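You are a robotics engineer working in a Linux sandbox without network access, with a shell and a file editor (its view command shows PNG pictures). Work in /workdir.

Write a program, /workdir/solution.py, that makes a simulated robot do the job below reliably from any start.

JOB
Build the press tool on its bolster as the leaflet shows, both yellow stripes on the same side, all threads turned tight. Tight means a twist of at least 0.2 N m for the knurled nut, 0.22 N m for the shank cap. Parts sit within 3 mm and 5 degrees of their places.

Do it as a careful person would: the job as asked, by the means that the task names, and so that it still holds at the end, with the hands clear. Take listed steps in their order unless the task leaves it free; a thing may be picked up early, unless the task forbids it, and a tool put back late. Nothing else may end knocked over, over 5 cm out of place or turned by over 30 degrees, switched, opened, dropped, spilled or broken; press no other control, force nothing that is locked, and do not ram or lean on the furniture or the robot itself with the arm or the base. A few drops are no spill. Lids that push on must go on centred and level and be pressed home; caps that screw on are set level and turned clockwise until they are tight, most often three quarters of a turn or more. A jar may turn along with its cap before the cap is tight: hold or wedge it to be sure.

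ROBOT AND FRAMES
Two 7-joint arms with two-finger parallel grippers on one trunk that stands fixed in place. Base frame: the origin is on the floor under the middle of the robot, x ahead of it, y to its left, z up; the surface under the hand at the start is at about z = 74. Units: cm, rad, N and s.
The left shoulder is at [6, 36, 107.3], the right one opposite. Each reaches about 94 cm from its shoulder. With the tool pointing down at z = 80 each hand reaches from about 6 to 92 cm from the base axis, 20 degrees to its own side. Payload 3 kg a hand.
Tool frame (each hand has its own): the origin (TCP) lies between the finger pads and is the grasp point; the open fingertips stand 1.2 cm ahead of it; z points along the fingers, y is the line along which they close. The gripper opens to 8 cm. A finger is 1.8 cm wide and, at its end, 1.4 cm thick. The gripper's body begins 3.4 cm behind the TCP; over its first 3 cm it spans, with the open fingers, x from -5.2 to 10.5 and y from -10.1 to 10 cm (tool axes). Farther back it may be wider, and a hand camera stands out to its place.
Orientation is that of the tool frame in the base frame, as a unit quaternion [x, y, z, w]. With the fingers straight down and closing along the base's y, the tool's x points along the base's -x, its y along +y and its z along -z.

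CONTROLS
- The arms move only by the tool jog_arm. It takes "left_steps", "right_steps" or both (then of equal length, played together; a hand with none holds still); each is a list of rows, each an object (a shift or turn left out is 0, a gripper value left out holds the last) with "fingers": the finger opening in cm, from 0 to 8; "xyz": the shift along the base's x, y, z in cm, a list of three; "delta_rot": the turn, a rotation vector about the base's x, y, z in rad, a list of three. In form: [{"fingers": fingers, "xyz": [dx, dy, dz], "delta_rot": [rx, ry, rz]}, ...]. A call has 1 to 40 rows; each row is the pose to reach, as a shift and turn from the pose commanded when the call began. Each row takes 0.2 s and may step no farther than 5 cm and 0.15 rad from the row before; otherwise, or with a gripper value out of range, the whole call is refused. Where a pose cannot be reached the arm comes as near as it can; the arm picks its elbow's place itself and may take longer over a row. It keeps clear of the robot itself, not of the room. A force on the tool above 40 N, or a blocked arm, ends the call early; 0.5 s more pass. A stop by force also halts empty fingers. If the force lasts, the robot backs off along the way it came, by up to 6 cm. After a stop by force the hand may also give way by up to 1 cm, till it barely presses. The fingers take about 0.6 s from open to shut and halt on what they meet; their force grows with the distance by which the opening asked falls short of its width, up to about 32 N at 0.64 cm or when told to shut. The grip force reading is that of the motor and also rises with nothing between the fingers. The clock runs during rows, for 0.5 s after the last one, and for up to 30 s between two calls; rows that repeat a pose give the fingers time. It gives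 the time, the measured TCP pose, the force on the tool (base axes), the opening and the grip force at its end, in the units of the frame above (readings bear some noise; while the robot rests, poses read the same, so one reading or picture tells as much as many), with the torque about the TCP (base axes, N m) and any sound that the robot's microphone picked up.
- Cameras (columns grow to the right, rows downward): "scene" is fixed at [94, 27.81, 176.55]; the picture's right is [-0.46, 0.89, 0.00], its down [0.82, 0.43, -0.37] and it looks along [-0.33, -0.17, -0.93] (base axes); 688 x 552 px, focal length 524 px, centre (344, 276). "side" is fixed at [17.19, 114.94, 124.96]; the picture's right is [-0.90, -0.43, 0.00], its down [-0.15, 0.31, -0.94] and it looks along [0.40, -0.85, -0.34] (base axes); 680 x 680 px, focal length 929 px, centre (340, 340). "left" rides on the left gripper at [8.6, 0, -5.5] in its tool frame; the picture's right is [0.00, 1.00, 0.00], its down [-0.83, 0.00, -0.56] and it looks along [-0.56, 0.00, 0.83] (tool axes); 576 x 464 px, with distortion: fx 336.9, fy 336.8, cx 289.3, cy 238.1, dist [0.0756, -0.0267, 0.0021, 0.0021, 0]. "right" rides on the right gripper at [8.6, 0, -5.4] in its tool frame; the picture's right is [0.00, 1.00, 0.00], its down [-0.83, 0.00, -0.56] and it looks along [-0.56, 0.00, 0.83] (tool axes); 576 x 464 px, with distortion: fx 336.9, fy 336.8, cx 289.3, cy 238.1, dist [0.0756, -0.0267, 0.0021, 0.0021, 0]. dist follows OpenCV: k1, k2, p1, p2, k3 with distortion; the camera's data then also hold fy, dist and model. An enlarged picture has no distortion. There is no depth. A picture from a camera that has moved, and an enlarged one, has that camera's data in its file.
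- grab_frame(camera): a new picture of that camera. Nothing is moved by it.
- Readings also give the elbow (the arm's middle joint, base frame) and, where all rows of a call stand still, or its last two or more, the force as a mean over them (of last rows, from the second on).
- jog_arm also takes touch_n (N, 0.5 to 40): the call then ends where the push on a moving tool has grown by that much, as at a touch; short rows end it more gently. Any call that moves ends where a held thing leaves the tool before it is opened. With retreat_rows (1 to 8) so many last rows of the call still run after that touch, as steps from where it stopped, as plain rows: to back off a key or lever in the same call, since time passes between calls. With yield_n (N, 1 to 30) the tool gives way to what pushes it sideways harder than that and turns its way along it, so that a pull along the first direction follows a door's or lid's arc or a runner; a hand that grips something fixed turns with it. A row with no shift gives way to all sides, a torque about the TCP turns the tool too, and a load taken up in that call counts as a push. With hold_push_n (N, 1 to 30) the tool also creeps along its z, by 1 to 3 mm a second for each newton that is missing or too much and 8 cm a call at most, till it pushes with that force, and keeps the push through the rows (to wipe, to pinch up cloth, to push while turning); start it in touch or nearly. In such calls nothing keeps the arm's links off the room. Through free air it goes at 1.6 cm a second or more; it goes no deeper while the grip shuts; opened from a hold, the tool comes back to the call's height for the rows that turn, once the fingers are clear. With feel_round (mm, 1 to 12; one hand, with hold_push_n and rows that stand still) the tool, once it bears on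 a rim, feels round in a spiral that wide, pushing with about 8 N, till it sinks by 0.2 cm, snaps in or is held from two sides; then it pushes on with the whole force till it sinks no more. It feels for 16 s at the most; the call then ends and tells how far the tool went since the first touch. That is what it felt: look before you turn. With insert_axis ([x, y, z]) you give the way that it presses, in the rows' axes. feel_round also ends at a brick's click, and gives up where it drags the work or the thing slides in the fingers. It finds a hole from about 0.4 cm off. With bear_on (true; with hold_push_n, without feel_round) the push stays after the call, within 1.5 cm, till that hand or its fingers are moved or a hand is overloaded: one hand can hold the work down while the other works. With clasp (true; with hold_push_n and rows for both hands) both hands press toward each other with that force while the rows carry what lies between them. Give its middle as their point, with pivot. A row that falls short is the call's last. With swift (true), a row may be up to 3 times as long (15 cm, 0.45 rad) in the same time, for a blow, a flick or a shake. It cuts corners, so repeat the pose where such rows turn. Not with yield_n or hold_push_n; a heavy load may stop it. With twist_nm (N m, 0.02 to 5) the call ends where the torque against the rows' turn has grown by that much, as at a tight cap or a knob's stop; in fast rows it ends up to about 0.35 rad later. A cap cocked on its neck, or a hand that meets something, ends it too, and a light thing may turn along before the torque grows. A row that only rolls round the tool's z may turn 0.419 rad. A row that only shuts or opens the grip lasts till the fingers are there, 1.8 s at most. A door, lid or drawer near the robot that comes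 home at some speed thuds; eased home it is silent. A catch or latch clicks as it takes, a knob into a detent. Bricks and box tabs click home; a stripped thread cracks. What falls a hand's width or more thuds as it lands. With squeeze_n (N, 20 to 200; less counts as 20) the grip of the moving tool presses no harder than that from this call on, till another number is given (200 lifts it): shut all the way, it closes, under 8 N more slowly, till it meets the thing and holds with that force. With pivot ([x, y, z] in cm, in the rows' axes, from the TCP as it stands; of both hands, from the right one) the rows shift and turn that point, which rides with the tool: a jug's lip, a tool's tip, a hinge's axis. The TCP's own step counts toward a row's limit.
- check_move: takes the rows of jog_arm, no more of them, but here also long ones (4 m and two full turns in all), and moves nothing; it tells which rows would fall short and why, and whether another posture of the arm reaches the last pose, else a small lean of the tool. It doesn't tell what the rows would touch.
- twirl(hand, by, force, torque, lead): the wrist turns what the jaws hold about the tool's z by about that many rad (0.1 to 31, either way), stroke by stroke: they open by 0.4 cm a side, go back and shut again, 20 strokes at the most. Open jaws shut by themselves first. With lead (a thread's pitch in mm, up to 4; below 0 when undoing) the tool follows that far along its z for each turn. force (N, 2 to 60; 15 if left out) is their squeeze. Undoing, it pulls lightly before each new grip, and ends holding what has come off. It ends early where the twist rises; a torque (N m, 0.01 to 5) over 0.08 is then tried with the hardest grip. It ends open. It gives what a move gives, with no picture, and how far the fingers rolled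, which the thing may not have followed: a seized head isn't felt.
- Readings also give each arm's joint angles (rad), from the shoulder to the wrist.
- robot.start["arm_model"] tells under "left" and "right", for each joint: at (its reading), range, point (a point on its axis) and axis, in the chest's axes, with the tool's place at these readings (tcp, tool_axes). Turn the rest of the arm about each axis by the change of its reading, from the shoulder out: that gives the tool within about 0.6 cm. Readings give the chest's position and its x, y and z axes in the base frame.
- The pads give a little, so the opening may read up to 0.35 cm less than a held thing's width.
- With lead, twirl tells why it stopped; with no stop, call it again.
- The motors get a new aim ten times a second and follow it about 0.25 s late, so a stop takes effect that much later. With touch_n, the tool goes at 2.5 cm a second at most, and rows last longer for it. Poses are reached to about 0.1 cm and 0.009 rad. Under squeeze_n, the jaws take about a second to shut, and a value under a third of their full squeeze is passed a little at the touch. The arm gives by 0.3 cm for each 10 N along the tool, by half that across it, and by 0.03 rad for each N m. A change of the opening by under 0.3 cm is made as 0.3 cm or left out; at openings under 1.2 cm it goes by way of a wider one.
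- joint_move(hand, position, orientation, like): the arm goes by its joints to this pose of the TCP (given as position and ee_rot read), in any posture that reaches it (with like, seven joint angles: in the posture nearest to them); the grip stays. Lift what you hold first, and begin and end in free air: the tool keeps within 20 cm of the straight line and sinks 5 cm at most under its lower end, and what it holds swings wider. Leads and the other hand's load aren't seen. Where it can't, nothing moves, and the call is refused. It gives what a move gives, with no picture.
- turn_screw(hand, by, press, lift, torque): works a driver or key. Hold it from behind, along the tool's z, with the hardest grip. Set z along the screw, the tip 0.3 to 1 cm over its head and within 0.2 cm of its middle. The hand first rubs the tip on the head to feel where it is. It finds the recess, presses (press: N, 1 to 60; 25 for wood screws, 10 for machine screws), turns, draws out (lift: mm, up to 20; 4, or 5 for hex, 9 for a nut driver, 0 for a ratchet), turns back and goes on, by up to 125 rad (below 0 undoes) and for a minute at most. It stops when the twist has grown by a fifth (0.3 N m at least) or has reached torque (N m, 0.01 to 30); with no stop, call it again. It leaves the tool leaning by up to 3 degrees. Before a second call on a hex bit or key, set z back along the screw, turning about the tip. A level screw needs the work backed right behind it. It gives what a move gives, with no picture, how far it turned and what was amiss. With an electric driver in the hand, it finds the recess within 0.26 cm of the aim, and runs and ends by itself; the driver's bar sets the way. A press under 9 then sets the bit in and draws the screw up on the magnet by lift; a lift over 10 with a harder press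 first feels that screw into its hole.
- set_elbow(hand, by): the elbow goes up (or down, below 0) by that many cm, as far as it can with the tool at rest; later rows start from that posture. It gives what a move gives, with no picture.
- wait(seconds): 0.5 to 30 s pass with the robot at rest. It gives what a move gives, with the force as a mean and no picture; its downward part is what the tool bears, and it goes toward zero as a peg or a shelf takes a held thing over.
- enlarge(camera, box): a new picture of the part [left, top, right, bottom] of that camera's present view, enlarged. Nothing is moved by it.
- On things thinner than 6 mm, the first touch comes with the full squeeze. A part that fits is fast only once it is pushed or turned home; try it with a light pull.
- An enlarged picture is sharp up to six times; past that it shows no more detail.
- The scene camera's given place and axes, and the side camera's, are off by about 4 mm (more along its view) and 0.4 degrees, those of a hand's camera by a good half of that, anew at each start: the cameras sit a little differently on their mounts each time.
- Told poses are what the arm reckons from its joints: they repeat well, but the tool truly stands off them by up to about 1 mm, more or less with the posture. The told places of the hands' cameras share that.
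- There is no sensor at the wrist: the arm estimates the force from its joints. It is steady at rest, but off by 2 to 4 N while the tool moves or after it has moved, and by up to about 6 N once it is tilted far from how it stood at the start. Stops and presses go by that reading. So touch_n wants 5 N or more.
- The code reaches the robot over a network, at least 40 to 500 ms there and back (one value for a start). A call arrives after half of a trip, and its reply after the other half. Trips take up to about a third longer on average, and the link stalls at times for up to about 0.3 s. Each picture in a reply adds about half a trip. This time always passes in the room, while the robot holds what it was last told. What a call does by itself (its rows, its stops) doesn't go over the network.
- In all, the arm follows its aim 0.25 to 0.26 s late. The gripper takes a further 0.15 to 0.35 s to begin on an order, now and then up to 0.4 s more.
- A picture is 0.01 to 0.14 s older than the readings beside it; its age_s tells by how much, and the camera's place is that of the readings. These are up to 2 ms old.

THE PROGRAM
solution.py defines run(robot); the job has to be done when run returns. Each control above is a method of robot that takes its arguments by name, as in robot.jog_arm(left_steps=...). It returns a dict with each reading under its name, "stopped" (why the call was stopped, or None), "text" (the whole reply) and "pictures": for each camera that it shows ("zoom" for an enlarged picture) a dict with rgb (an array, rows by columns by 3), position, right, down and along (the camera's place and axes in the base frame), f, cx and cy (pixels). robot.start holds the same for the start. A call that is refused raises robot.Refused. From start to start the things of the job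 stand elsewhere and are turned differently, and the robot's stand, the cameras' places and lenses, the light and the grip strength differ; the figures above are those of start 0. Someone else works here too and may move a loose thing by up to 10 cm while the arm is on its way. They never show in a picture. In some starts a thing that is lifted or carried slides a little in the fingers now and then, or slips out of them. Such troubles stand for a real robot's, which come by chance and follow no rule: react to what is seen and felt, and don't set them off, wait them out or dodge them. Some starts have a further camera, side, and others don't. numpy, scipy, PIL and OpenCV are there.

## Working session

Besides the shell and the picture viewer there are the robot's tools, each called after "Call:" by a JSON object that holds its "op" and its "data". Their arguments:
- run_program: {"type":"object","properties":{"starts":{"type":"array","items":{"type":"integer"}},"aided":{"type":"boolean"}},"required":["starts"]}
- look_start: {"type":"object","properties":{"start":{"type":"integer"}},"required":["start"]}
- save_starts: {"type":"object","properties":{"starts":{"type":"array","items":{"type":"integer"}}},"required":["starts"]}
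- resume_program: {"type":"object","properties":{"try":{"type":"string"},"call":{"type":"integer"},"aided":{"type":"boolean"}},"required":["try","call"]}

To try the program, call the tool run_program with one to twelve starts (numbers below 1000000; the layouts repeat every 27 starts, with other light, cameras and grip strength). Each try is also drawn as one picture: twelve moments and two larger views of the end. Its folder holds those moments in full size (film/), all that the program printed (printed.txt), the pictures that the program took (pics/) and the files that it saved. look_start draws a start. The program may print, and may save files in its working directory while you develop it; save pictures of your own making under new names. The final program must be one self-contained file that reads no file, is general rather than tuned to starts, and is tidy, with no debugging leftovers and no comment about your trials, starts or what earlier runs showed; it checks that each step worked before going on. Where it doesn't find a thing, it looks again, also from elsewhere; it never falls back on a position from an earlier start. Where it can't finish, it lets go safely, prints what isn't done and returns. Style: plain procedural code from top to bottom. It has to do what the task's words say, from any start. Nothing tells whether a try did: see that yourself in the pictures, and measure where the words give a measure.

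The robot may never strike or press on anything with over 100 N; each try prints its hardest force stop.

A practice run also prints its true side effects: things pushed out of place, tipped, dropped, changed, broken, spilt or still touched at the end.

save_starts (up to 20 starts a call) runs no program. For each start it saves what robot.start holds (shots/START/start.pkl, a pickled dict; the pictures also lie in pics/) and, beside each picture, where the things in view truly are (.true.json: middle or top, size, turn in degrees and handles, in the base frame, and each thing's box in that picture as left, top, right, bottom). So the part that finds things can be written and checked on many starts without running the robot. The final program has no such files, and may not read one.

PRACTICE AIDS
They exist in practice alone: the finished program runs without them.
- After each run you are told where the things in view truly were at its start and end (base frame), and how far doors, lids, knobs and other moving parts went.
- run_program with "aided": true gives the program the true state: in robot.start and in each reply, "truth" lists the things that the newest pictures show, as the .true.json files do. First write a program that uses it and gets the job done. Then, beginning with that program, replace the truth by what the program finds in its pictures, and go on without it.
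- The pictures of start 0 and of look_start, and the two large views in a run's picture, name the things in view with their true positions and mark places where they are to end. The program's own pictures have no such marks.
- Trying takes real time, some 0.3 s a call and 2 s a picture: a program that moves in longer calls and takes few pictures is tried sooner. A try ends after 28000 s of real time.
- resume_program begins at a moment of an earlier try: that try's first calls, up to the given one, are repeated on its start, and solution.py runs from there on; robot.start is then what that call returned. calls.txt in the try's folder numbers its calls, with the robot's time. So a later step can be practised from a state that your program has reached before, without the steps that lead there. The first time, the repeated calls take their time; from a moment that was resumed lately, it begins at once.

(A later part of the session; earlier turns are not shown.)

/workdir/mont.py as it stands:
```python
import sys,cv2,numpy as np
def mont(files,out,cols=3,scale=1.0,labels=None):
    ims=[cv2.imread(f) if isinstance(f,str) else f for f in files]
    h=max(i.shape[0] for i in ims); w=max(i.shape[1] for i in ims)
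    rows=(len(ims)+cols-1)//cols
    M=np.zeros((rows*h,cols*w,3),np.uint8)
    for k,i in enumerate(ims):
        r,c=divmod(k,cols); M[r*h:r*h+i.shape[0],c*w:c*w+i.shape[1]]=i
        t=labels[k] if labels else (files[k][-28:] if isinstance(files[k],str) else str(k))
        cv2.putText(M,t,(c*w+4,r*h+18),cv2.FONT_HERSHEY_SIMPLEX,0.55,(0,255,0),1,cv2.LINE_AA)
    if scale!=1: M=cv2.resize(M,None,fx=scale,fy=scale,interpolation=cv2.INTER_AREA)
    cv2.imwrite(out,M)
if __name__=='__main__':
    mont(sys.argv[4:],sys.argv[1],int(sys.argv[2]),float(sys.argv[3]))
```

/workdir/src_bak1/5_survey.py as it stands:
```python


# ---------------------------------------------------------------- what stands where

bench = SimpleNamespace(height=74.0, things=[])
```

```bash
cd /workdir && cat src/7_handle.py
```

```text
# ---------------------------------------------------------------- moving about and measuring

TOUCH = 7.0


def at_height(pose, z):
    return raised(pose, z - pose[2, 3])


def others_than(thing):
    return [other for other in bench.things if other is not thing]


def safe_height():
    """A height at which the tool, with what it holds, clears all that stands on the bench."""
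    hanging = norm(rig.load.held[:3, 3]) + 0.5 if rig.load else TIP
    return bench.height + max(RACK_FLOOR + HEIGHT["pillar"], HEIGHT["bolster"]) + hanging + 2.5


def fly(hand, goal, fingers=None):
    """Goes up, across and down to the goal."""
    here, safe = tool_pose(hand), safe_height()
    if here[2, 3] < safe - 0.5:
        go(hand, at_height(here, safe), stride=2.0)
    go(hand, at_height(goal, max(safe, goal[2, 3])), fingers=fingers)
    if goal[2, 3] < safe:
        go(hand, goal, stride=2.0)


def twist_of(hand):
    """How far the upper arm is rolled from its natural posture."""
    return abs(reading(hand, "joint angles")[2])


def park(hand):
    """Takes the hand out of the way, and lets the arm find its natural posture again."""
    side = SIDE_OF[hand]
    rest = hand_pose((36, 62 * side, 102), 0.7 * side)
    if miss(hand, rest) > 2:
        fly(hand, rest)
    if twist_of(hand) > 0.3:
        with suppress(rig.robot.Refused):
            order("joint_move", hand=hand, position=rest[:3, 3].tolist(), like=[0.7 * side, -0.4, 0, 2.6, 0, 0.9, 0],
                  orientation=Rotation.from_matrix(rest[:3, :3]).as_quat().tolist())


def use(hand):
    """Gets this hand ready for work, and the other out of the way."""
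    park(HANDS[hand == "left"])
    if twist_of(hand) > 1.2:
        log("   untwist", hand, reading(hand, "joint angles"))  #D
        park(hand)
    bench.hand = hand


def hiding(hand, view, things):
    """The shapes, with their poses, that may hide something from a hand's camera."""
    half = reading(hand, "gripper_width") / 2
    shapes = [([slab(1.9, 1.5, 0.01, -0.7, TIP + 0.05, 0, 0, side * (half + 0.72)),
                slab(2.2, 2.2, 0.01, -3.4, -0.6, 0, 0, side * (half + 1.75))], view.tool) for side in SIDES]
    near = [thing for thing in things if norm(thing.pose[:2, 3] - view.tool[:2, 3]) < 25]
    return shapes + [(SHAPES[thing.kind], thing.pose) for thing in near]


def sight(hand, thing, doubt, also=()):
    """Measures where a thing on the bench is. also holds further shapes, with their poses, that may hide it."""
    view = look_at(hand, thing.kind, thing.pose, min(doubt, 1.5) + 0.3)
    others = hiding(hand, view, others_than(thing)) + list(also)
    ways = [thing.pose] + [flipped(thing.kind, thing.pose)] * (thing.kind == "nut" and doubt > 1)
    z_slack = 0.03 if doubt < 2 else 0.5
    fits = [fit_resting(thing.kind, way, view, doubt, min(0.25, doubt / 6), others, z_slack) for way in ways]
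    pose, support = max(fits, key=lambda fit: fit[1])
    note("sight", thing.kind, pose, thing.pose, support, view)  #D
    check(support > 0.4, f"the {thing.kind} is not where it was")
    thing.pose = pose


def survey(steps):
    """Finds the bolster, the rack and the parts for the given steps: with the scene camera, then with the hands'."""
    wanted = ["bolster", "rack"] + [kind for kind, _ in steps]
    earlier, bench.things = bench.things, []
    find_things("scene", wanted, earlier)
    for bolster in things_of("bolster"):
        square_scene(bolster)
    for hand in HANDS:
        for y in (12, 40):
            if any(len(things_of(kind)) < wanted.count(kind) for kind in wanted):
                use(hand)
                fly(hand, hand_pose((62, y * SIDE_OF[hand], bench.height + 30), 0, -0.2), fingers=8)
                find_things(hand, wanted, earlier)
    check(things_of("bolster"), "the bolster is not to be seen")
    bench.bolster = things_of("bolster")[0]
    bench.first = bench.first or [thing.pose for thing in others_than(bench.bolster)]
    log("== survey", len(bench.things), "things, height %.2f" % bench.height)  #D


def square_scene(bolster):
    """Measures the bolster with a hand, and corrects the scene camera and what it has found by the difference."""
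    x, y, z = bolster.pose[:3, 3]
    hand = HANDS[int(y < 0)]
    use(hand)
    fly(hand, hand_pose((min(x - 5, 70), y, safe_height() + 4), 0), fingers=8)
    sight(hand, bolster, 2.8)
    shift = bolster.pose[:3, 3] - (x, y, z)
    for thing in others_than(bolster):
        thing.pose = shifted(thing.pose, shift)
    camera = camera_pose(rig.lens["scene"])
    rig.correction["scene"] = inv(camera) @ shifted(camera @ rig.correction["scene"], shift)
    bench.height += shift[2]


def sight_load():
    """Measures how the held part lies in the fingers, where it may have slid or turned since it was gripped."""
    hand, kind, gripped = rig.load.hand, rig.load.kind, rig.load.gripped
    view = look_at(hand, kind, tool_pose(hand) @ gripped @ level(0, 0, 0.16 * HEIGHT[kind]), 1.0)
    shape, fingers, step = SHAPES[kind], hiding(hand, view, []), 0.05
    across, up = view.tool[:3, 1], (view.tool @ gripped)[:3, 2]
    axes = frame(view.tool[:3, 3], Rotation.from_matrix(np.c_[np.cross(across, up), across, up]).as_matrix())
    edges = visible_edges(shape, view.tool @ gripped, view, fingers)
    centred = settle([(view, edges)], view.tool @ gripped, axes, [1e-4, 0.03, 1e-4, 0.02, 1e-4, 0.01])[0]
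    tries = [(axes @ frame(rotation=turn((0, pitch, 0))) @ inv(axes) @ centred, edges)
             for pitch in span(0.25, 1.5 * step / max(RADIUS[kind], norm(gripped[:3, 3])))]
    fits = []
    for slide, sideways in ((0.1, 0), (1.2, 0), (1.2, 0.8)):
        pose = search(view, tries, grid(span(sideways, step), [0], span(slide, step)) @ axes[:3, :3].T, step)[0][1]
        for reach in (0.1, 0.06):
            edges = visible_edges(shape, pose, view, fingers)
            pose, support = settle([(view, edges)], pose, axes, [sideways + 1e-4, 0.03, 0.2, 0.01, 0.05, 0.01], reach)
        fits.append((support - 0.15 * sideways - 0.04 * slide, pose))
    support, pose = max(fits, key=lambda fit: fit[0])
    note("held", kind, pose, view.tool @ gripped, support, view, visible_edges(shape, pose, view, fingers))  #D
    check(support > 0.3, f"the {kind} is not seen in the fingers")
    rig.load.held = inv(view.tool) @ pose


def height_over(hand, kind, at):
    """Measures how far over its place on the bolster a part stands; infinite if it isn't seen there."""
    sight(hand, bench.bolster, 0.4, [(SHAPES[kind], bench.bolster.pose @ level(*at))])
    seat = bench.bolster.pose @ level(*at)
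    view = look_at(hand, kind, raised(seat, 0.3), 1.2)
    others = hiding(hand, view, bench.things)
    tries = [raised(seat, z) for z in np.arange(0, ENTRY[kind] + 0.6, 0.5)]
    tries = [(pose, visible_edges(SHAPES[kind], pose, view, others)) for pose in tries]
    pose = search(view, tries, grid([0], [0], span(0.25, 0.05)), 0.1)[0][1]
    sights = [(view, visible_edges(SHAPES[kind], pose, view, others))]
    pose = settle(sights, pose, frame(pose[:3, 3]), [0.003, 0.003, 0.3, 0.003, 0.003, 0.003], 0.12)[0]
    support = settle(sights, pose, frame(pose[:3, 3]), [0.05, 0.05, 0.02, 0.03, 0.03, 0.003])[1]
    note("seated", kind, pose, seat, support, view, sights[0][1])  #D
    over = pose[2, 3] - seat[2, 3]
    flush = "button" in kind and over < SEATED  # Its empty hole has the same rim.
    return over if support > (0.63 if flush else 0.48) else np.inf


# ---------------------------------------------------------------- handling the parts

# How far over its place a part first meets what it goes on or into.
ENTRY = {"dowel": 1.6, "die plate": 4.6, "large button": 1.4, "small button": 1.4, "guide": 3.2, "stripper": 2.4,
         "nut": 1.4, "pillar": 3.0, "spring": 8.4, "punch plate": 3.4, "thick punch": 6.8, "thin punch": 6.8,
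         "cap": 2.1}
# How far over its place it has found all its pins and holes.
CAUGHT = {"dowel": 1.25, "die plate": 1.0, "large button": 1.1, "small button": 1.1, "guide": 1.0, "stripper": 0.55,
          "nut": 1.0, "pillar": 2.4, "spring": 3.0, "punch plate": 1.0, "thick punch": 0.66, "thin punch": 0.66,
          "cap": 0.85}
# How much of its height ends up in a hole, where the fingertips can't follow.
SUNK = {"large button": 1.4, "small button": 1.4, "thick punch": 6.8, "thin punch": 6.8}
PUSH_FITS = {"dowel", "large button", "small button"}
PITCH = {"nut": 0.125, "cap": 0.2}
SEATED = 0.16


def push_down(hand, z, force, idle):
    """Presses the tool straight down to the height z with at most that force, and eases off again. idle is the
    force that it reads in free air. Gives the height that it got to."""
    place = aim = centre = tool_pose(hand)[:3, 3]
    # Under load the arm bends outward, which would cock the part; the aim leans inward to make up for it.
    inward = turn((0, 0, bearing(hand, place))) @ (-0.3, 0, 0)
    for _ in range(60):
        sunk, place = place[2] - tool_pose(hand)[2, 3], tool_pose(hand)[:3, 3]
        felt = reading(hand, "contact_force") - idle
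        log("   push", place, felt, "short %.2f" % (place[2] - z))  #D
        if place[2] < z + 0.03 or felt[2] > force:
            break
        step = 0.4 if felt[2] < 3 and sunk > 0.1 and place[2] > z + 0.5 else 0.1 + force / 220
        centre = centre + (0.008 * felt[0], 0.008 * felt[1], -step)
        before, aim = aim, centre + inward * max(0, place[2] - aim[2])
        if jog(hand, [{"xyz": (aim - before).tolist()}]):
            rep(hand, "   push stopped")  #D
            return min(place[2], tool_pose(hand)[2, 3])
    jog(hand, [{"xyz": (place - aim).tolist()}])
    return place[2]


def line_up(hand, goal, points):
    """Corrects the tool until the given points of its frame are over where the goal has them."""
    for _ in range(4):
        go(hand, goal, stride=1.0)
        error = carry(tool_pose(hand), points) - carry(goal, points)
        log("   line up", error[:, :2].ravel())  #D
        if norm(error[:, :2], axis=1).max() < 0.055:
            break


def take(thing, plan):
    """Picks a thing up, for a carry like the planned one. Leaves it if, seen closely, it allows no such carry."""
    hand, kind = plan.hand, thing.kind
    use(hand)
    fly(hand, at_height(plan.pick, safe_height()), fingers=8)
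    try:
        sight(hand, thing, 1.6)
    except Trouble:
        bench.mirages.append(thing)
        raise
    plan = plan_carry(kind, thing.pose, plan.goal, others_than(thing), [hand])
    if not plan:
        return
    log("== take", kind, hand, "tilt %.0f cost %.1f" % (np.degrees(norm(lean_and_yaw(hand, plan.pick)[0])), plan.total), "" if is_upright(thing.pose) else "fallen, put tilt %.0f" % np.degrees(norm(lean_and_yaw(hand, plan.put)[0])))  #D
    grip = inv(thing.pose) @ plan.pick
    go(hand, at_height(plan.pick, tool_pose(hand)[2, 3]), fingers=open_for(plan.width))
    middle = middle_of(kind, thing.pose)[2]
    top = middle + (middle - bench.height if is_sideways(thing.pose) else HEIGHT[kind] / 2)
    go(hand, at_height(plan.pick, top + TIP + 1.3), touch_n=TOUCH)
    sight(hand, thing, 0.4)
    move(hand, thing.pose @ grip, stride=0.5, touch_n=TOUCH)
    check(miss(hand, thing.pose @ grip) < 0.35, f"the fingers don't get round the {kind}")
    home = thing.pose @ level(0, 0, 0, plan.skew)
    held = inv(tool_pose(hand)) @ home
    stopped = set_fingers(hand, 0)
    rep(hand, "gripped %s %.2f" % (kind, miss(hand, thing.pose @ grip)))  #D
    width = reading(hand, "gripper_width")
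    check(not stopped and 0.3 * plan.width < width < plan.width + 0.4, f"the fingers missed the {kind}")
    held = shifted(held, (0, -carry(held, (0, 0, grip[2, 3]))[1], 0))
    rig.load = SimpleNamespace(kind=kind, gripped=held, held=held, home=home, **vars(plan))
    bench.things, bench.taken = others_than(thing), home
    go(hand, raised(tool_pose(hand), 3.5), stride=0.6)


def tool_for(goal, like):
    """The tool pose that brings the held part to the goal; a round part leaves the tool turned like the given pose."""
    if rig.load.kind in ROUND:
        goal = goal @ level(0, 0, 0, yaw_of(inv(goal) @ like @ rig.load.held))
    return goal @ rig.load.lean @ inv(rig.load.held)


def lower(goal, like, entry, force):
    """Lowers the held part from over its entry to the goal. Gives how far over the goal it stays."""
    hand, kind, held = rig.load.hand, rig.load.kind, rig.load.held
    tool = tool_for(goal, like)
    reach = 0 if kind in ROUND else 0.7 * RADIUS[kind]
    line_up(hand, raised(tool, entry + 0.5), carry(held, [(side * reach, 0, 0) for side in SIDES]))
    idle = reading(hand, "contact_force")
    tips = carry(inv(held), [(side * PAD_HALF, 0, TIP) for side in SIDES])[:, 2].min()
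    lowest = raised(tool, max(0, SUNK.get(kind, 0) + 0.08 - tips) if entry > 2 or force > 12 else 0)
    move(hand, lowest, stride=0.5, touch_n=TOUCH)
    rep(hand, "down")  #D
    return push_down(hand, lowest[2, 3], force, idle) - tool[2, 3]


def let_go():
    hand = rig.load.hand
    set_fingers(hand, open_for(rig.load.width))
    rise = HEIGHT[rig.load.kind] - norm(rig.load.held[:3, 3]) + TIP + 2.5
    rig.load = None
    go(hand, raised(tool_pose(hand), max(rise, 4)), stride=1.0)


def set_down(goal, like):
    """Sets the held part down on the table, or back in the rack."""
    hand, kind = rig.load.hand, rig.load.kind
    entry = 2.0 if goal[2, 3] > bench.height + 0.4 else 0.3
    fly(hand, raised(tool_for(goal, like), entry + 2))
    with suppress(Trouble):
        sight_load()
    lower(goal, like, entry, 5)
    bench.things.append(SimpleNamespace(kind=kind, pose=goal))
    let_go()


def put_on(at):
    """Puts the held part on the bolster as far as the fingers can take it."""
    hand, kind, like = rig.load.hand, rig.load.kind, rig.load.put
    fly(hand, raised(tool_for(bench.bolster.pose @ level(*at), like), ENTRY[kind] + 2))
    for offset in ((0, 0), (0, 0), (0.12, 0), (-0.12, 0), (0, 0.12), (0, -0.12)):
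        if kind != "punch plate":
            sight(hand, bench.bolster, 0.8, [(SHAPES[kind], tool_pose(hand) @ rig.load.held)])
        sight_load()
        seat = bench.bolster.pose @ level(*at) @ level(*offset, 0)
        over = lower(seat, like, ENTRY[kind], 22 if kind in PUSH_FITS else 7 if kind in PITCH else 12)
        log("   over the seat %.2f" % over)  #D
        if over < CAUGHT[kind]:
            bench.over = over
            return let_go()
        go(hand, at_height(tool_pose(hand), tool_for(seat, like)[2, 3] + ENTRY[kind] + 2), stride=1.0)
    raise Trouble(f"the {kind} does not go on")


def come_over(hand, tool, height, fingers, kind, at):
    """Brings the hand to that height over a tool pose at the bolster. Gives the pose as measured from there."""
    if hand != bench.hand or miss(hand, tool) > 10:
        use(hand)
        fly(hand, raised(tool, height), fingers=fingers)
    go(hand, raised(tool, height), fingers=fingers)
    local = inv(bench.bolster.pose) @ tool
    sight(hand, bench.bolster, 0.6, [(SHAPES[kind], raised(bench.bolster.pose @ level(*at), bench.over))])
    return bench.bolster.pose @ local


def press_home(kind, at, force):
    """Presses a part home with the shut fingertips, and feels how far over its place it stays."""
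    hand, tool = plan_press(kind, bench.bolster.pose @ level(*at), bench.things)
    tool = come_over(hand, tool, bench.over + 3, 0, kind, at)
    line_up(hand, raised(tool, bench.over + 0.8), [(0, 0, TIP)])
    idle = reading(hand, "contact_force")
    move(hand, tool, stride=0.5, touch_n=TOUCH)
    bench.over = push_down(hand, tool[2, 3] - 0.3, force, idle) - tool[2, 3]
    log("   pressed to %.2f" % bench.over)  #D
    go(hand, raised(tool, bench.over + 3.5), stride=1.0)
    set_fingers(hand, 6)


def spin(hand, angle, fingers, sink, **options):
    """Sets the fingers, then turns the tool clockwise about the upright through its TCP while it sinks."""
    upright = tool_pose(hand)[2, 2] < -0.999
    shares = np.linspace(0, 1, int(np.ceil(abs(angle) / (0.35 if upright else 0.12))) + 1)[1:]
    rows = [{"xyz": [0, 0, -sink * share], "delta_rot": [0, 0, -angle * share]} for share in shares]
    before = tool_pose(hand)
    stopped = jog(hand, [{"fingers": float(fingers)}] + rows, swift=bool(upright), **options)
    rep(hand, "spin %.2f of %.2f" % (-turn_between(before, tool_pose(hand))[2], angle))  #D
    return stopped, -turn_between(before, tool_pose(hand))[2]


def tighten(kind, at):
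    """Runs a threaded part down stroke by stroke, and turns it on till the hardest grip slides over it."""
    hand, tool, stroke = plan_strokes(kind, bench.bolster.pose @ level(*at), bench.things)
    log("== tighten", kind, hand, "tilt %.0f stroke %.1f" % (np.degrees(norm(lean_and_yaw(hand, tool)[0])), stroke))  #D
    opening, lead = open_for(GRIPS[kind][1][0]), PITCH[kind] / (2 * np.pi)
    tool = come_over(hand, tool, bench.over + 3.5, opening, kind, at)
    line_up(hand, raised(tool, bench.over + 3), [(0, 0, 0)])
    go(hand, raised(tool, bench.over), stride=0.5, touch_n=TOUCH)
    left, stalls = bench.over / lead, 0
    while stalls < 2:
        check(left > -25, f"the {kind} does not get tight")
        stopped, turned = spin(hand, stroke, 0, lead * stroke * (left > 0) + 0.08, twist_nm=0.28)
        left -= turned
        bench.over = max(0, left) * lead
        stalls = stalls + 1 if stopped and turned < 0.8 else 0
        if stopped:
            set_fingers(hand, opening)
            go(hand, raised(tool, bench.over))
            if stalls:
                spin(hand, min(stroke, 1.2), 0, 0)
                spin(hand, -min(stroke, 1.2), opening, 0)
        else:
            spin(hand, -stroke, opening, -0.08)
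    go(hand, raised(tool, 4.3), stride=1.0)
```

```bash
cd /workdir && cat src/5_survey.py src/4_look.py src/3_arm.py
```

```text
# ---------------------------------------------------------------- finding the things on the bench

BENCH_FROM, BENCH_TO, BENCH_EDGE = np.array([38.0, -78.0]), np.array([110.0, 78.0]), 44.0
LEAFLET_LEAN = frame(rotation=turn((0, -np.pi / 3, 0))) @ frame((29.7 / 2, 0, 0))
RACK_SLOTS = {"pillar": (-10, -5.5), "dowel": (-1.2, 2.4), "thin punch": (6,), "thick punch": (10,)}
RACK_FLOOR = 0.8
LARGEST_FIRST = ("bolster", "punch plate", "rack", "stripper", "die plate", "cap", "spring", "pillar", "thick punch",
                 "guide", "nut", "large button", "dowel", "thin punch", "small button")

# What is known of the bench. mirages are things that the scene camera showed but a hand did not find; untouched is
# that camera's first picture, and first holds the parts' poses in it; taken is the pose from which a part was last
# picked up; over tells how far over its place the present step's part stands, once it is on the bolster.
bench = SimpleNamespace(height=74.0, things=[], mirages=[], untouched=None, first=[], taken=np.eye(4), bolster=None,
                        hand=None, over=np.inf)


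def flat_edges(view, z, cell):
    """The view's edges laid onto the level plane at the height z, as the cosine and sine of twice their direction."""
    lens = np.array([[view.f, 0, view.centre[0]], [0, view.f, view.centre[1]], [0, 0, 1]])
    plane = lens @ view.camera[:3, :3].T @ np.c_[(0.1, 0, 0), (0, 0.1, 0), np.r_[BENCH_FROM, z] - view.camera[:3, 3]]
    size = np.rint((BENCH_TO - BENCH_FROM) / 0.1).astype(int)
    tones, free = (cv2.warpPerspective(image, plane, size, flags=cv2.INTER_LINEAR | cv2.WARP_INVERSE_MAP)
                   for image in (view.tones, view.free))
    dx, dy = cv2.Sobel(tones, cv2.CV_32F, 1, 0) / 8, cv2.Sobel(tones, cv2.CV_32F, 0, 1) / 8
    field = np.dstack([(dx * dx - dy * dy).sum(2), (2 * dx * dy).sum(2)])
    power = norm(field, axis=2) + 1e-6
    field *= (strength_of(np.sqrt(power)) / power * cv2.erode(free, np.ones((5, 5))))[..., None]
    return cv2.resize(field, None, fx=0.1 / cell, fy=0.1 / cell, interpolation=cv2.INTER_AREA)


def rims_from_above(shape):
    """The points and directions of the shape's upper rims, by their height."""
    rims = {}
    for piece in shape:
        points, directions = rim(piece, 0, piece[7])
        open_above = depth_inside(shape, points + (0, 0, 0.15)) < -0.05
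        if open_above.any():
            rims.setdefault(piece[7], []).append(np.c_[points, directions][open_above])
    return {z: np.vstack(found) for z, found in rims.items()}


def peaks(scores, count, apart):
    """The rows and columns of the highest scores that lie so far apart."""
    scores, found = scores.copy(), []
    for _ in range(count):
        found.append(np.unravel_index(scores.argmax(), scores.shape))
        cv2.circle(scores, (int(found[-1][1]), int(found[-1][0])), apart, -1e9, -1)
    return found


def likely_poses(view, kind, shape, count):
    """The poses on the table at which the shape's upper rims best match the view's edges."""
    cell, rims = max(0.1, RADIUS[kind] / 45), rims_from_above(shape)
    half = int(RADIUS[kind] / cell) + 3
    fields = {z: flat_edges(view, bench.height + z, cell) for z in rims}
    best, best_yaw = -np.inf, 0.0
    for yaw in [0.0] if kind in ROUND else span(np.pi, 2.5 * cell / RADIUS[kind]):
        scores = 0
        for z, edges in rims.items():
            columns, rows = np.rint(carry(level(0, 0, 0, yaw), edges[:, :3])[:, :2] / cell).astype(int).T + half
            angle = 2 * (np.arctan2(edges[:, 4], edges[:, 3]) + yaw)
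            template = np.zeros((2 * half + 1, 2 * half + 1, 2), np.float32)
            np.add.at(template, (rows, columns), -np.c_[np.cos(angle), np.sin(angle)])
            scores = scores + cv2.matchTemplate(fields[z], cv2.GaussianBlur(template, (0, 0), 0.7), cv2.TM_CCORR)
        best, best_yaw = np.maximum(best, scores), np.where(scores > best, yaw, best_yaw)
    best[:, :max(0, int((BENCH_EDGE - BENCH_FROM[0]) / cell) - half)] = -1e9
    corner = BENCH_FROM + (half + 0.5) * cell - 0.05
    return [level(*(corner + cell * np.array([column, row])), bench.height, best_yaw[row, column])
            for row, column in peaks(best, count, half)]


def new_spots(view, size):
    """The places where the scene shows edges that it did not show at first, apart from known things that moved."""
    now = SimpleNamespace(**{**vars(view), "free": np.ones_like(view.free)})
    for thing in bench.things:
        if all(norm(thing.pose - pose) > 1.5 for pose in bench.first):
            cover(now, thing)
    before = SimpleNamespace(**{**vars(now), "tones": bench.untouched})
    now, before = (norm(flat_edges(picture, bench.height + 1, 0.1), axis=2) for picture in (now, before))
    new = cv2.GaussianBlur(np.maximum(now - cv2.dilate(before, np.ones((5, 5))) - 0.1, 0), (0, 0), 7 * size)
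    return [level(*(BENCH_FROM + 0.1 * np.array([column, row])), bench.height)
            for row, column in peaks(new, 3 * new.any(), int(20 * size))]


def on_its_floor(view, kind, pose):
    """Takes a part that seems to be on the table along the line of sight onto the flat thing it is on, if any."""
    ray = view.camera[:3, 3] - middle_of(kind, pose)
    for thing in bench.things:
        piece = SHAPES[thing.kind][0]
        lifted = shifted(pose, ray * piece[7] / ray[2])
        over = outside_outline(piece, carry(inv(thing.pose), middle_of(kind, lifted))) < 0
        if over and thing.kind not in ROUND and is_upright(thing.pose):
            return lifted
    return pose


def fallen_poses(view, kind):
    """The poses in which a dropped part best matches what is new in the scene."""
    size, poses = max(RADIUS[kind], HEIGHT[kind] / 2), []
    for spot in new_spots(view, size):
        close = look("scene", carry(spot, (0, 0, 1)), size + 2.5)
        fits = [fit_resting(kind, spot @ rest, close, 1.2 + size / 3, np.pi, z_slack=1e-4) for rest in rests_of(kind)]
        pose = on_its_floor(view, kind, max(fits, key=lambda fit: fit[1])[0])
        note("fallen", kind, pose, spot, max(fit[1] for fit in fits), close)  #D
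        # A plate's faces look alike, so one on its edge is taken to have turned least since it was picked up.
        ways = [pose] if kind in ROUND or is_upright(pose) else [pose, flipped(kind, pose)]
        poses.append(min(ways, key=lambda way: norm(turn_between(bench.taken, way))))
    return poses


def cover(view, thing):
    """Leaves a known thing out of further searches in the view."""
    for piece in SHAPES[thing.kind]:
        outline = np.vstack([rim(piece, 0.25, z)[0] for z in piece[6:8]])
        cv2.fillConvexPoly(view.free, cv2.convexHull(project(view, carry(thing.pose, outline)).astype(np.int32)), 0)


def note_down(view, kind, pose):
    bench.things.append(SimpleNamespace(kind=kind, pose=pose))
    cover(view, bench.things[-1])


def things_of(kind):
    return [thing for thing in bench.things if thing.kind == kind]


def shapes_near(pose):
    return [(SHAPES[thing.kind], thing.pose) for thing in bench.things if norm(thing.pose[:2, 3] - pose[:2, 3]) < 18]


def find_leaflet(view):
    edges = rim(SHAPES["leaflet"][0], 0, 0)
    tries = [(level(92, 0, bench.height, yaw) @ LEAFLET_LEAN, edges) for yaw in span(0.6, 0.03)]
    pose = search(view, tries, grid(span(16, 0.8), span(32, 0.8), [0]), 0.8)[0][1]
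    pose, support = settle([(view, edges)], pose, frame(pose[:3, 3]), [1, 1, 0.1, 0.003, 0.003, 0.1], 0.6)
    log("   leaflet", pose[:3, 3], "%.2f" % support)  #D
    if support > 0.35:
        note_down(view, "leaflet", pose)


def overview(camera):
    """All that the camera sees; the scene is put together from four enlarged pictures."""
    count = 2 if camera == "scene" else 1
    height, width = np.array(rig.lens[camera]["rgb"].shape[:2]) // count
    tiles = [[order("enlarge", camera=camera, box=[int(x), int(y), int(x + width), int(y + height)])["pictures"]["zoom"]
              for x in np.arange(count) * width] for y in np.arange(count) * height]
    rgb = np.vstack([np.hstack([tile["rgb"] for tile in row]) for row in tiles])
    view = as_view({**tiles[0][0], "rgb": rgb}, rig.correction[camera])
    view.free = np.pad(np.ones(view.size[::-1] - 6, np.uint8), 3)
    return view


def look_at(camera, kind, pose, margin):
    return look(camera, middle_of(kind, pose), min(12, max(RADIUS[kind], 0.4 * HEIGHT[kind])) + margin)


def confirm(camera, kind, pose):
    """Looks closely at a likely pose. Gives the true pose there, either way round, and its support."""
    view = look_at(camera, kind, pose, 1.0)
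    built_on = kind == "bolster" and bench.bolster and norm(bench.bolster.pose - pose) < 1
    turns = [0] if kind in ROUND or kind == "rack" or built_on or not is_upright(pose) else [0, np.pi]
    fits = [fit_resting(kind, pose @ level(0, 0, 0, yaw), view, 0.8, 0.08, shapes_near(pose), 1e-4) for yaw in turns]
    log("   confirm", kind, pose[:2, 3].round(1), "" if is_upright(pose) else "fallen", ["%.2f" % fit[1] for fit in fits])  #D
    return max(fits, key=lambda fit: fit[1])


def find_things(camera, wanted, earlier=()):
    """Looks for the wanted kinds that aren't on the list of things yet: where the earlier things were,
    in the rack, all over the table, and at last fallen over."""
    view = overview(camera)
    if bench.untouched is None:
        bench.untouched = view.tones
    for thing in bench.things:
        cover(view, thing)
    if not things_of("leaflet"):
        find_leaflet(view)
    for source in ("earlier", "anywhere"):
        for kind in LARGEST_FIRST:
            slots = [rack.pose @ level(x, 0, RACK_FLOOR)
                     for rack in things_of("rack") for x in RACK_SLOTS.get(kind, ())]
            pick_out(camera, view, kind, wanted, slots)
            lacking = wanted.count(kind) - len(things_of(kind))
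            if source == "earlier":
                pick_out(camera, view, kind, wanted, [thing.pose for thing in earlier if thing.kind == kind])
            elif lacking > 0:
                pins = [piece for pin in RACK_SLOTS if pin in wanted and kind == "rack"
                        for x in RACK_SLOTS[pin] for piece in shape_at(pin, (x, 0, RACK_FLOOR))]
                pick_out(camera, view, kind, wanted, likely_poses(view, kind, SHAPES[kind] + pins, lacking + 1))
    for kind in LARGEST_FIRST:
        if camera == "scene" and kind in GRIPS and len(things_of(kind)) < wanted.count(kind):
            pick_out(camera, view, kind, wanted, fallen_poses(view, kind))


def pick_out(camera, view, kind, wanted, poses):
    """Puts those of the poses on the list of things at which a wanted part truly stands."""
    if len(things_of(kind)) >= wanted.count(kind):
        return
    poses = [pose for pose in poses if in_picture(view, project(view, pose[:3, 3]))]
    mirages = [thing for thing in bench.mirages if thing.kind == kind and camera == "scene"]
    needed = 0.42 if kind in ("rack", "bolster") else 0.7 if kind in RACK_SLOTS else 0.6
    for pose, support in sorted((confirm(camera, kind, pose) for pose in poses), key=lambda fit: -fit[1]):
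        known = any(norm(thing.pose[:2, 3] - pose[:2, 3]) < RADIUS[kind] and is_upright(thing.pose) == is_upright(pose)
                    for thing in things_of(kind) + mirages)
        if support > needed and not known and len(things_of(kind)) < wanted.count(kind):
            note_down(view, kind, pose)


# ---------------------------------------------------------------- looking

FINGER_EDGES = np.array([
    [[0.889, 0.940, -0.500], [0.882, 0.943, 0.850]], [[0.887, 1.435, -0.499], [0.886, 1.422, 0.851]],
    [[0.758, 0.101, 1.054], [0.773, 1.251, 1.068]], [[-0.866, 0.080, -0.544], [-0.873, 0.680, -0.557]],
    [[0.750, 0.800, -0.594], [-0.750, 0.798, -0.597]], [[-0.895, 0.849, -0.692], [-0.990, 1.388, -1.606]],
    [[0.920, 1.606, -0.691], [0.985, 2.282, -1.810]]])


def look(camera, point, radius):
    """An enlarged view of what lies within the radius of the point."""
    lens = rig.lens[camera]
    pose = camera_pose(lens) if camera == "scene" else tool_pose(camera) @ rig.mount[camera]
    local = carry(inv(pose @ rig.correction[camera]), point)
    size = np.array(lens["rgb"].shape[1::-1])
    matrix = np.array([[lens["f"], 0, lens["cx"]], [0, lens.get("fy", lens["f"]), lens["cy"]], [0, 0, 1]])
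    middle = cv2.projectPoints(local[None], np.zeros(3), np.zeros(3), matrix, lens.get("dist", np.zeros(5)))[0].ravel()
    half = size * np.clip(lens["f"] * radius / max(local[2], 1) / size[1], 1 / 12, 1 / 2)
    middle = np.clip(middle, half, size - half)
    picture = order("enlarge", camera=camera, box=np.rint(np.r_[middle - half, middle + half]).astype(int).tolist())
    view = as_view(picture["pictures"]["zoom"], rig.correction[camera])
    if camera != "scene":
        view.tool = view.camera @ inv(rig.mount[camera] @ rig.correction[camera])
    return view


def calibrate(hand):
    """Finds how the hand's camera truly sits, from where it sees the fingers."""
    sights = []
    for opening in (2.5, 8.0):
        set_fingers(hand, opening)
        order("wait", seconds=0.5)
        half = reading(hand, "gripper_width") / 2
        for side in SIDES:
            view = look(hand, carry(tool_pose(hand), (0.3, side * (half + 1), 0)), 2.2)
            sights.append((view, lines((FINGER_EDGES + (0, half, 0)) * (1, side, 1), 0.08)))
    tool = view.tool
    shifts = grid(span(0.96, 0.08), span(0.8, 0.08), span(0.96, 0.08)) @ tool[:3, :3].T
    scores = sum(score_shifts(view, edge_maps(view, 6), tool, edges, shifts) for view, edges in sights)
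    fingers = shifted(tool, shifts[scores.argmax()])
    for reach in (0.08, 0.04):
        axes = fingers @ inv(tool) @ view.camera
        fingers, support = settle(sights, fingers, axes, [1, 1, 1, 0.004, 0.004, 0.004], reach)
    if support > 0.5:
        rig.correction[hand] = inv(rig.mount[hand]) @ inv(fingers) @ view.camera
    log("calibrated", hand, p6(rig.correction[hand]), "%.2f" % support)  #D


# ---------------------------------------------------------------- the arms

HANDS = ("left", "right")
SIDE_OF = {"left": 1, "right": -1}
POINT_DOWN = np.diag([-1.0, 1.0, -1.0])
ROLL_MIDDLE = 0.785

rig = SimpleNamespace(robot=None, readings=None, shoulder={}, mount={}, correction={}, lens={}, load=None)


class Trouble(Exception):
    """A step did not work."""


def check(condition, trouble):
    if not condition:
        raise Trouble(trouble)


def order(control, **arguments):
    reply = getattr(rig.robot, control)(**arguments)
    _CALLS[0] += 1  #D
    if "left_position" in reply:
        rig.readings = reply
    return reply


def reading(hand, name):
    return np.array(rig.readings[f"{hand}_{name}"])


def tool_pose(hand):
    return frame(reading(hand, "position"), Rotation.from_quat(reading(hand, "ee_rot")).as_matrix())


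def camera_pose(picture):
    axes = np.c_[picture["right"], picture["down"], picture["along"]]
    return frame(picture["position"], Rotation.from_matrix(axes).as_matrix())


def set_up(robot):
    rig.robot, rig.readings = robot, robot.start
    for hand in HANDS:
        rig.shoulder[hand] = np.add(robot.start["chest position"], robot.start["arm_model"][hand]["point"][0])
        rig.lens[hand] = robot.start["pictures"][hand]
        rig.mount[hand] = inv(tool_pose(hand)) @ camera_pose(rig.lens[hand])
        rig.correction[hand] = np.eye(4)
    rig.lens["scene"] = robot.start["pictures"]["scene"]
    rig.correction["scene"] = np.eye(4)


def hand_pose(position, yaw, tilt=0.0):
    """A tool pose. The camera is on the side opposite to the yaw; tilt swings the fingers away from it."""
    return frame(position, turn((0, 0, yaw)) @ turn((0, -tilt, 0)) @ POINT_DOWN)


def bearing(hand, position):
    """The direction in which a place lies from the hand's shoulder."""
    return np.arctan2(position[1] - rig.shoulder[hand][1], position[0] - rig.shoulder[hand][0])


def lean_and_yaw(hand, pose):
    """Splits the tool's orientation into a lean and a yaw, counted the way the wrist can roll."""
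    axis = np.cross((0, 0, -1), pose[:3, 2])
    lean = axis / (norm(axis) + 1e-12) * np.arctan2(norm(axis), -pose[2, 2])
    middle = bearing(hand, pose[:3, 3]) - SIDE_OF[hand] * ROLL_MIDDLE
    return lean, middle + wrap(yaw_of(turn(-lean) @ pose[:3, :3] @ POINT_DOWN) - middle)


def path_between(hand, start, goal, stride):
    (lean_a, yaw_a), (lean_b, yaw_b) = lean_and_yaw(hand, start), lean_and_yaw(hand, goal)
    swing = np.hypot(norm(lean_b - lean_a), yaw_b - yaw_a)
    count = int(max(1, np.ceil(norm(goal[:3, 3] - start[:3, 3]) / stride), np.ceil(swing / 0.13)))
    return [frame(start[:3, 3] + share * (goal[:3, 3] - start[:3, 3]),
                  turn(lean_a + share * (lean_b - lean_a)) @ turn((0, 0, yaw_a + share * (yaw_b - yaw_a))) @ POINT_DOWN)
            for share in np.arange(1, count + 1) / count]


def move(hand, *goals, stride=4.0, fingers=None, **options):
    """Takes the tool through the goals in straight lines. Gives why it was stopped, or None."""
    path = [tool_pose(hand)]
    for goal in goals:
        path += path_between(hand, path[-1], goal, stride)
    start = path.pop(0)
    while path:
        rows = []
        while path and len(rows) < 40 and norm(turn_between(start, path[0])) < 2.9:
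            pose = path.pop(0)
            rows.append({"xyz": (pose[:3, 3] - start[:3, 3]).tolist(), "delta_rot": turn_between(start, pose).tolist()})
        if fingers is not None:
            rows[0]["fingers"] = float(fingers)
        stopped = jog(hand, rows, **options)
        if stopped or miss(hand, pose) > 1.5:
            return stopped or "the arm fell short"
        start = tool_pose(hand)
    return None


def go(hand, *goals, **options):
    """A move that must not be stopped."""
    stopped = move(hand, *goals, **options)
    check(not stopped, stopped)


def miss(hand, goal):
    """How far the tool is from the goal; a rad counts as 10 cm."""
    pose = tool_pose(hand)
    return max(norm(goal[:3, 3] - pose[:3, 3]), 10 * norm(turn_between(pose, goal)))


def jog(hand, rows, **options):
    return order("jog_arm", **{f"{hand}_steps": rows}, **options)["stopped"]


def set_fingers(hand, opening):
    return jog(hand, [{"fingers": float(opening)}])
```

```bash
cd /workdir && python3 mont.py v/a.jpg 2 1.3 shots/24/pics/000_scene.png shots/26/pics/000_scene.png; ls runs/050_start24 runs/050_start26 shots/24 shots/24/pics
```

```text
runs/050_start24:
calls.txt
film.png
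printed.txt
solution.py

runs/050_start26:
calls.txt
film.png
printed.txt
solution.py

shots/24:
pics
start.pkl

shots/24/pics:
000_left.json
000_left.png
000_left.true.json
000_right.json
000_right.png
000_right.true.json
000_scene.json
000_scene.png
000_scene.true.json
000_side.json
000_side.png
000_side.true.json
```

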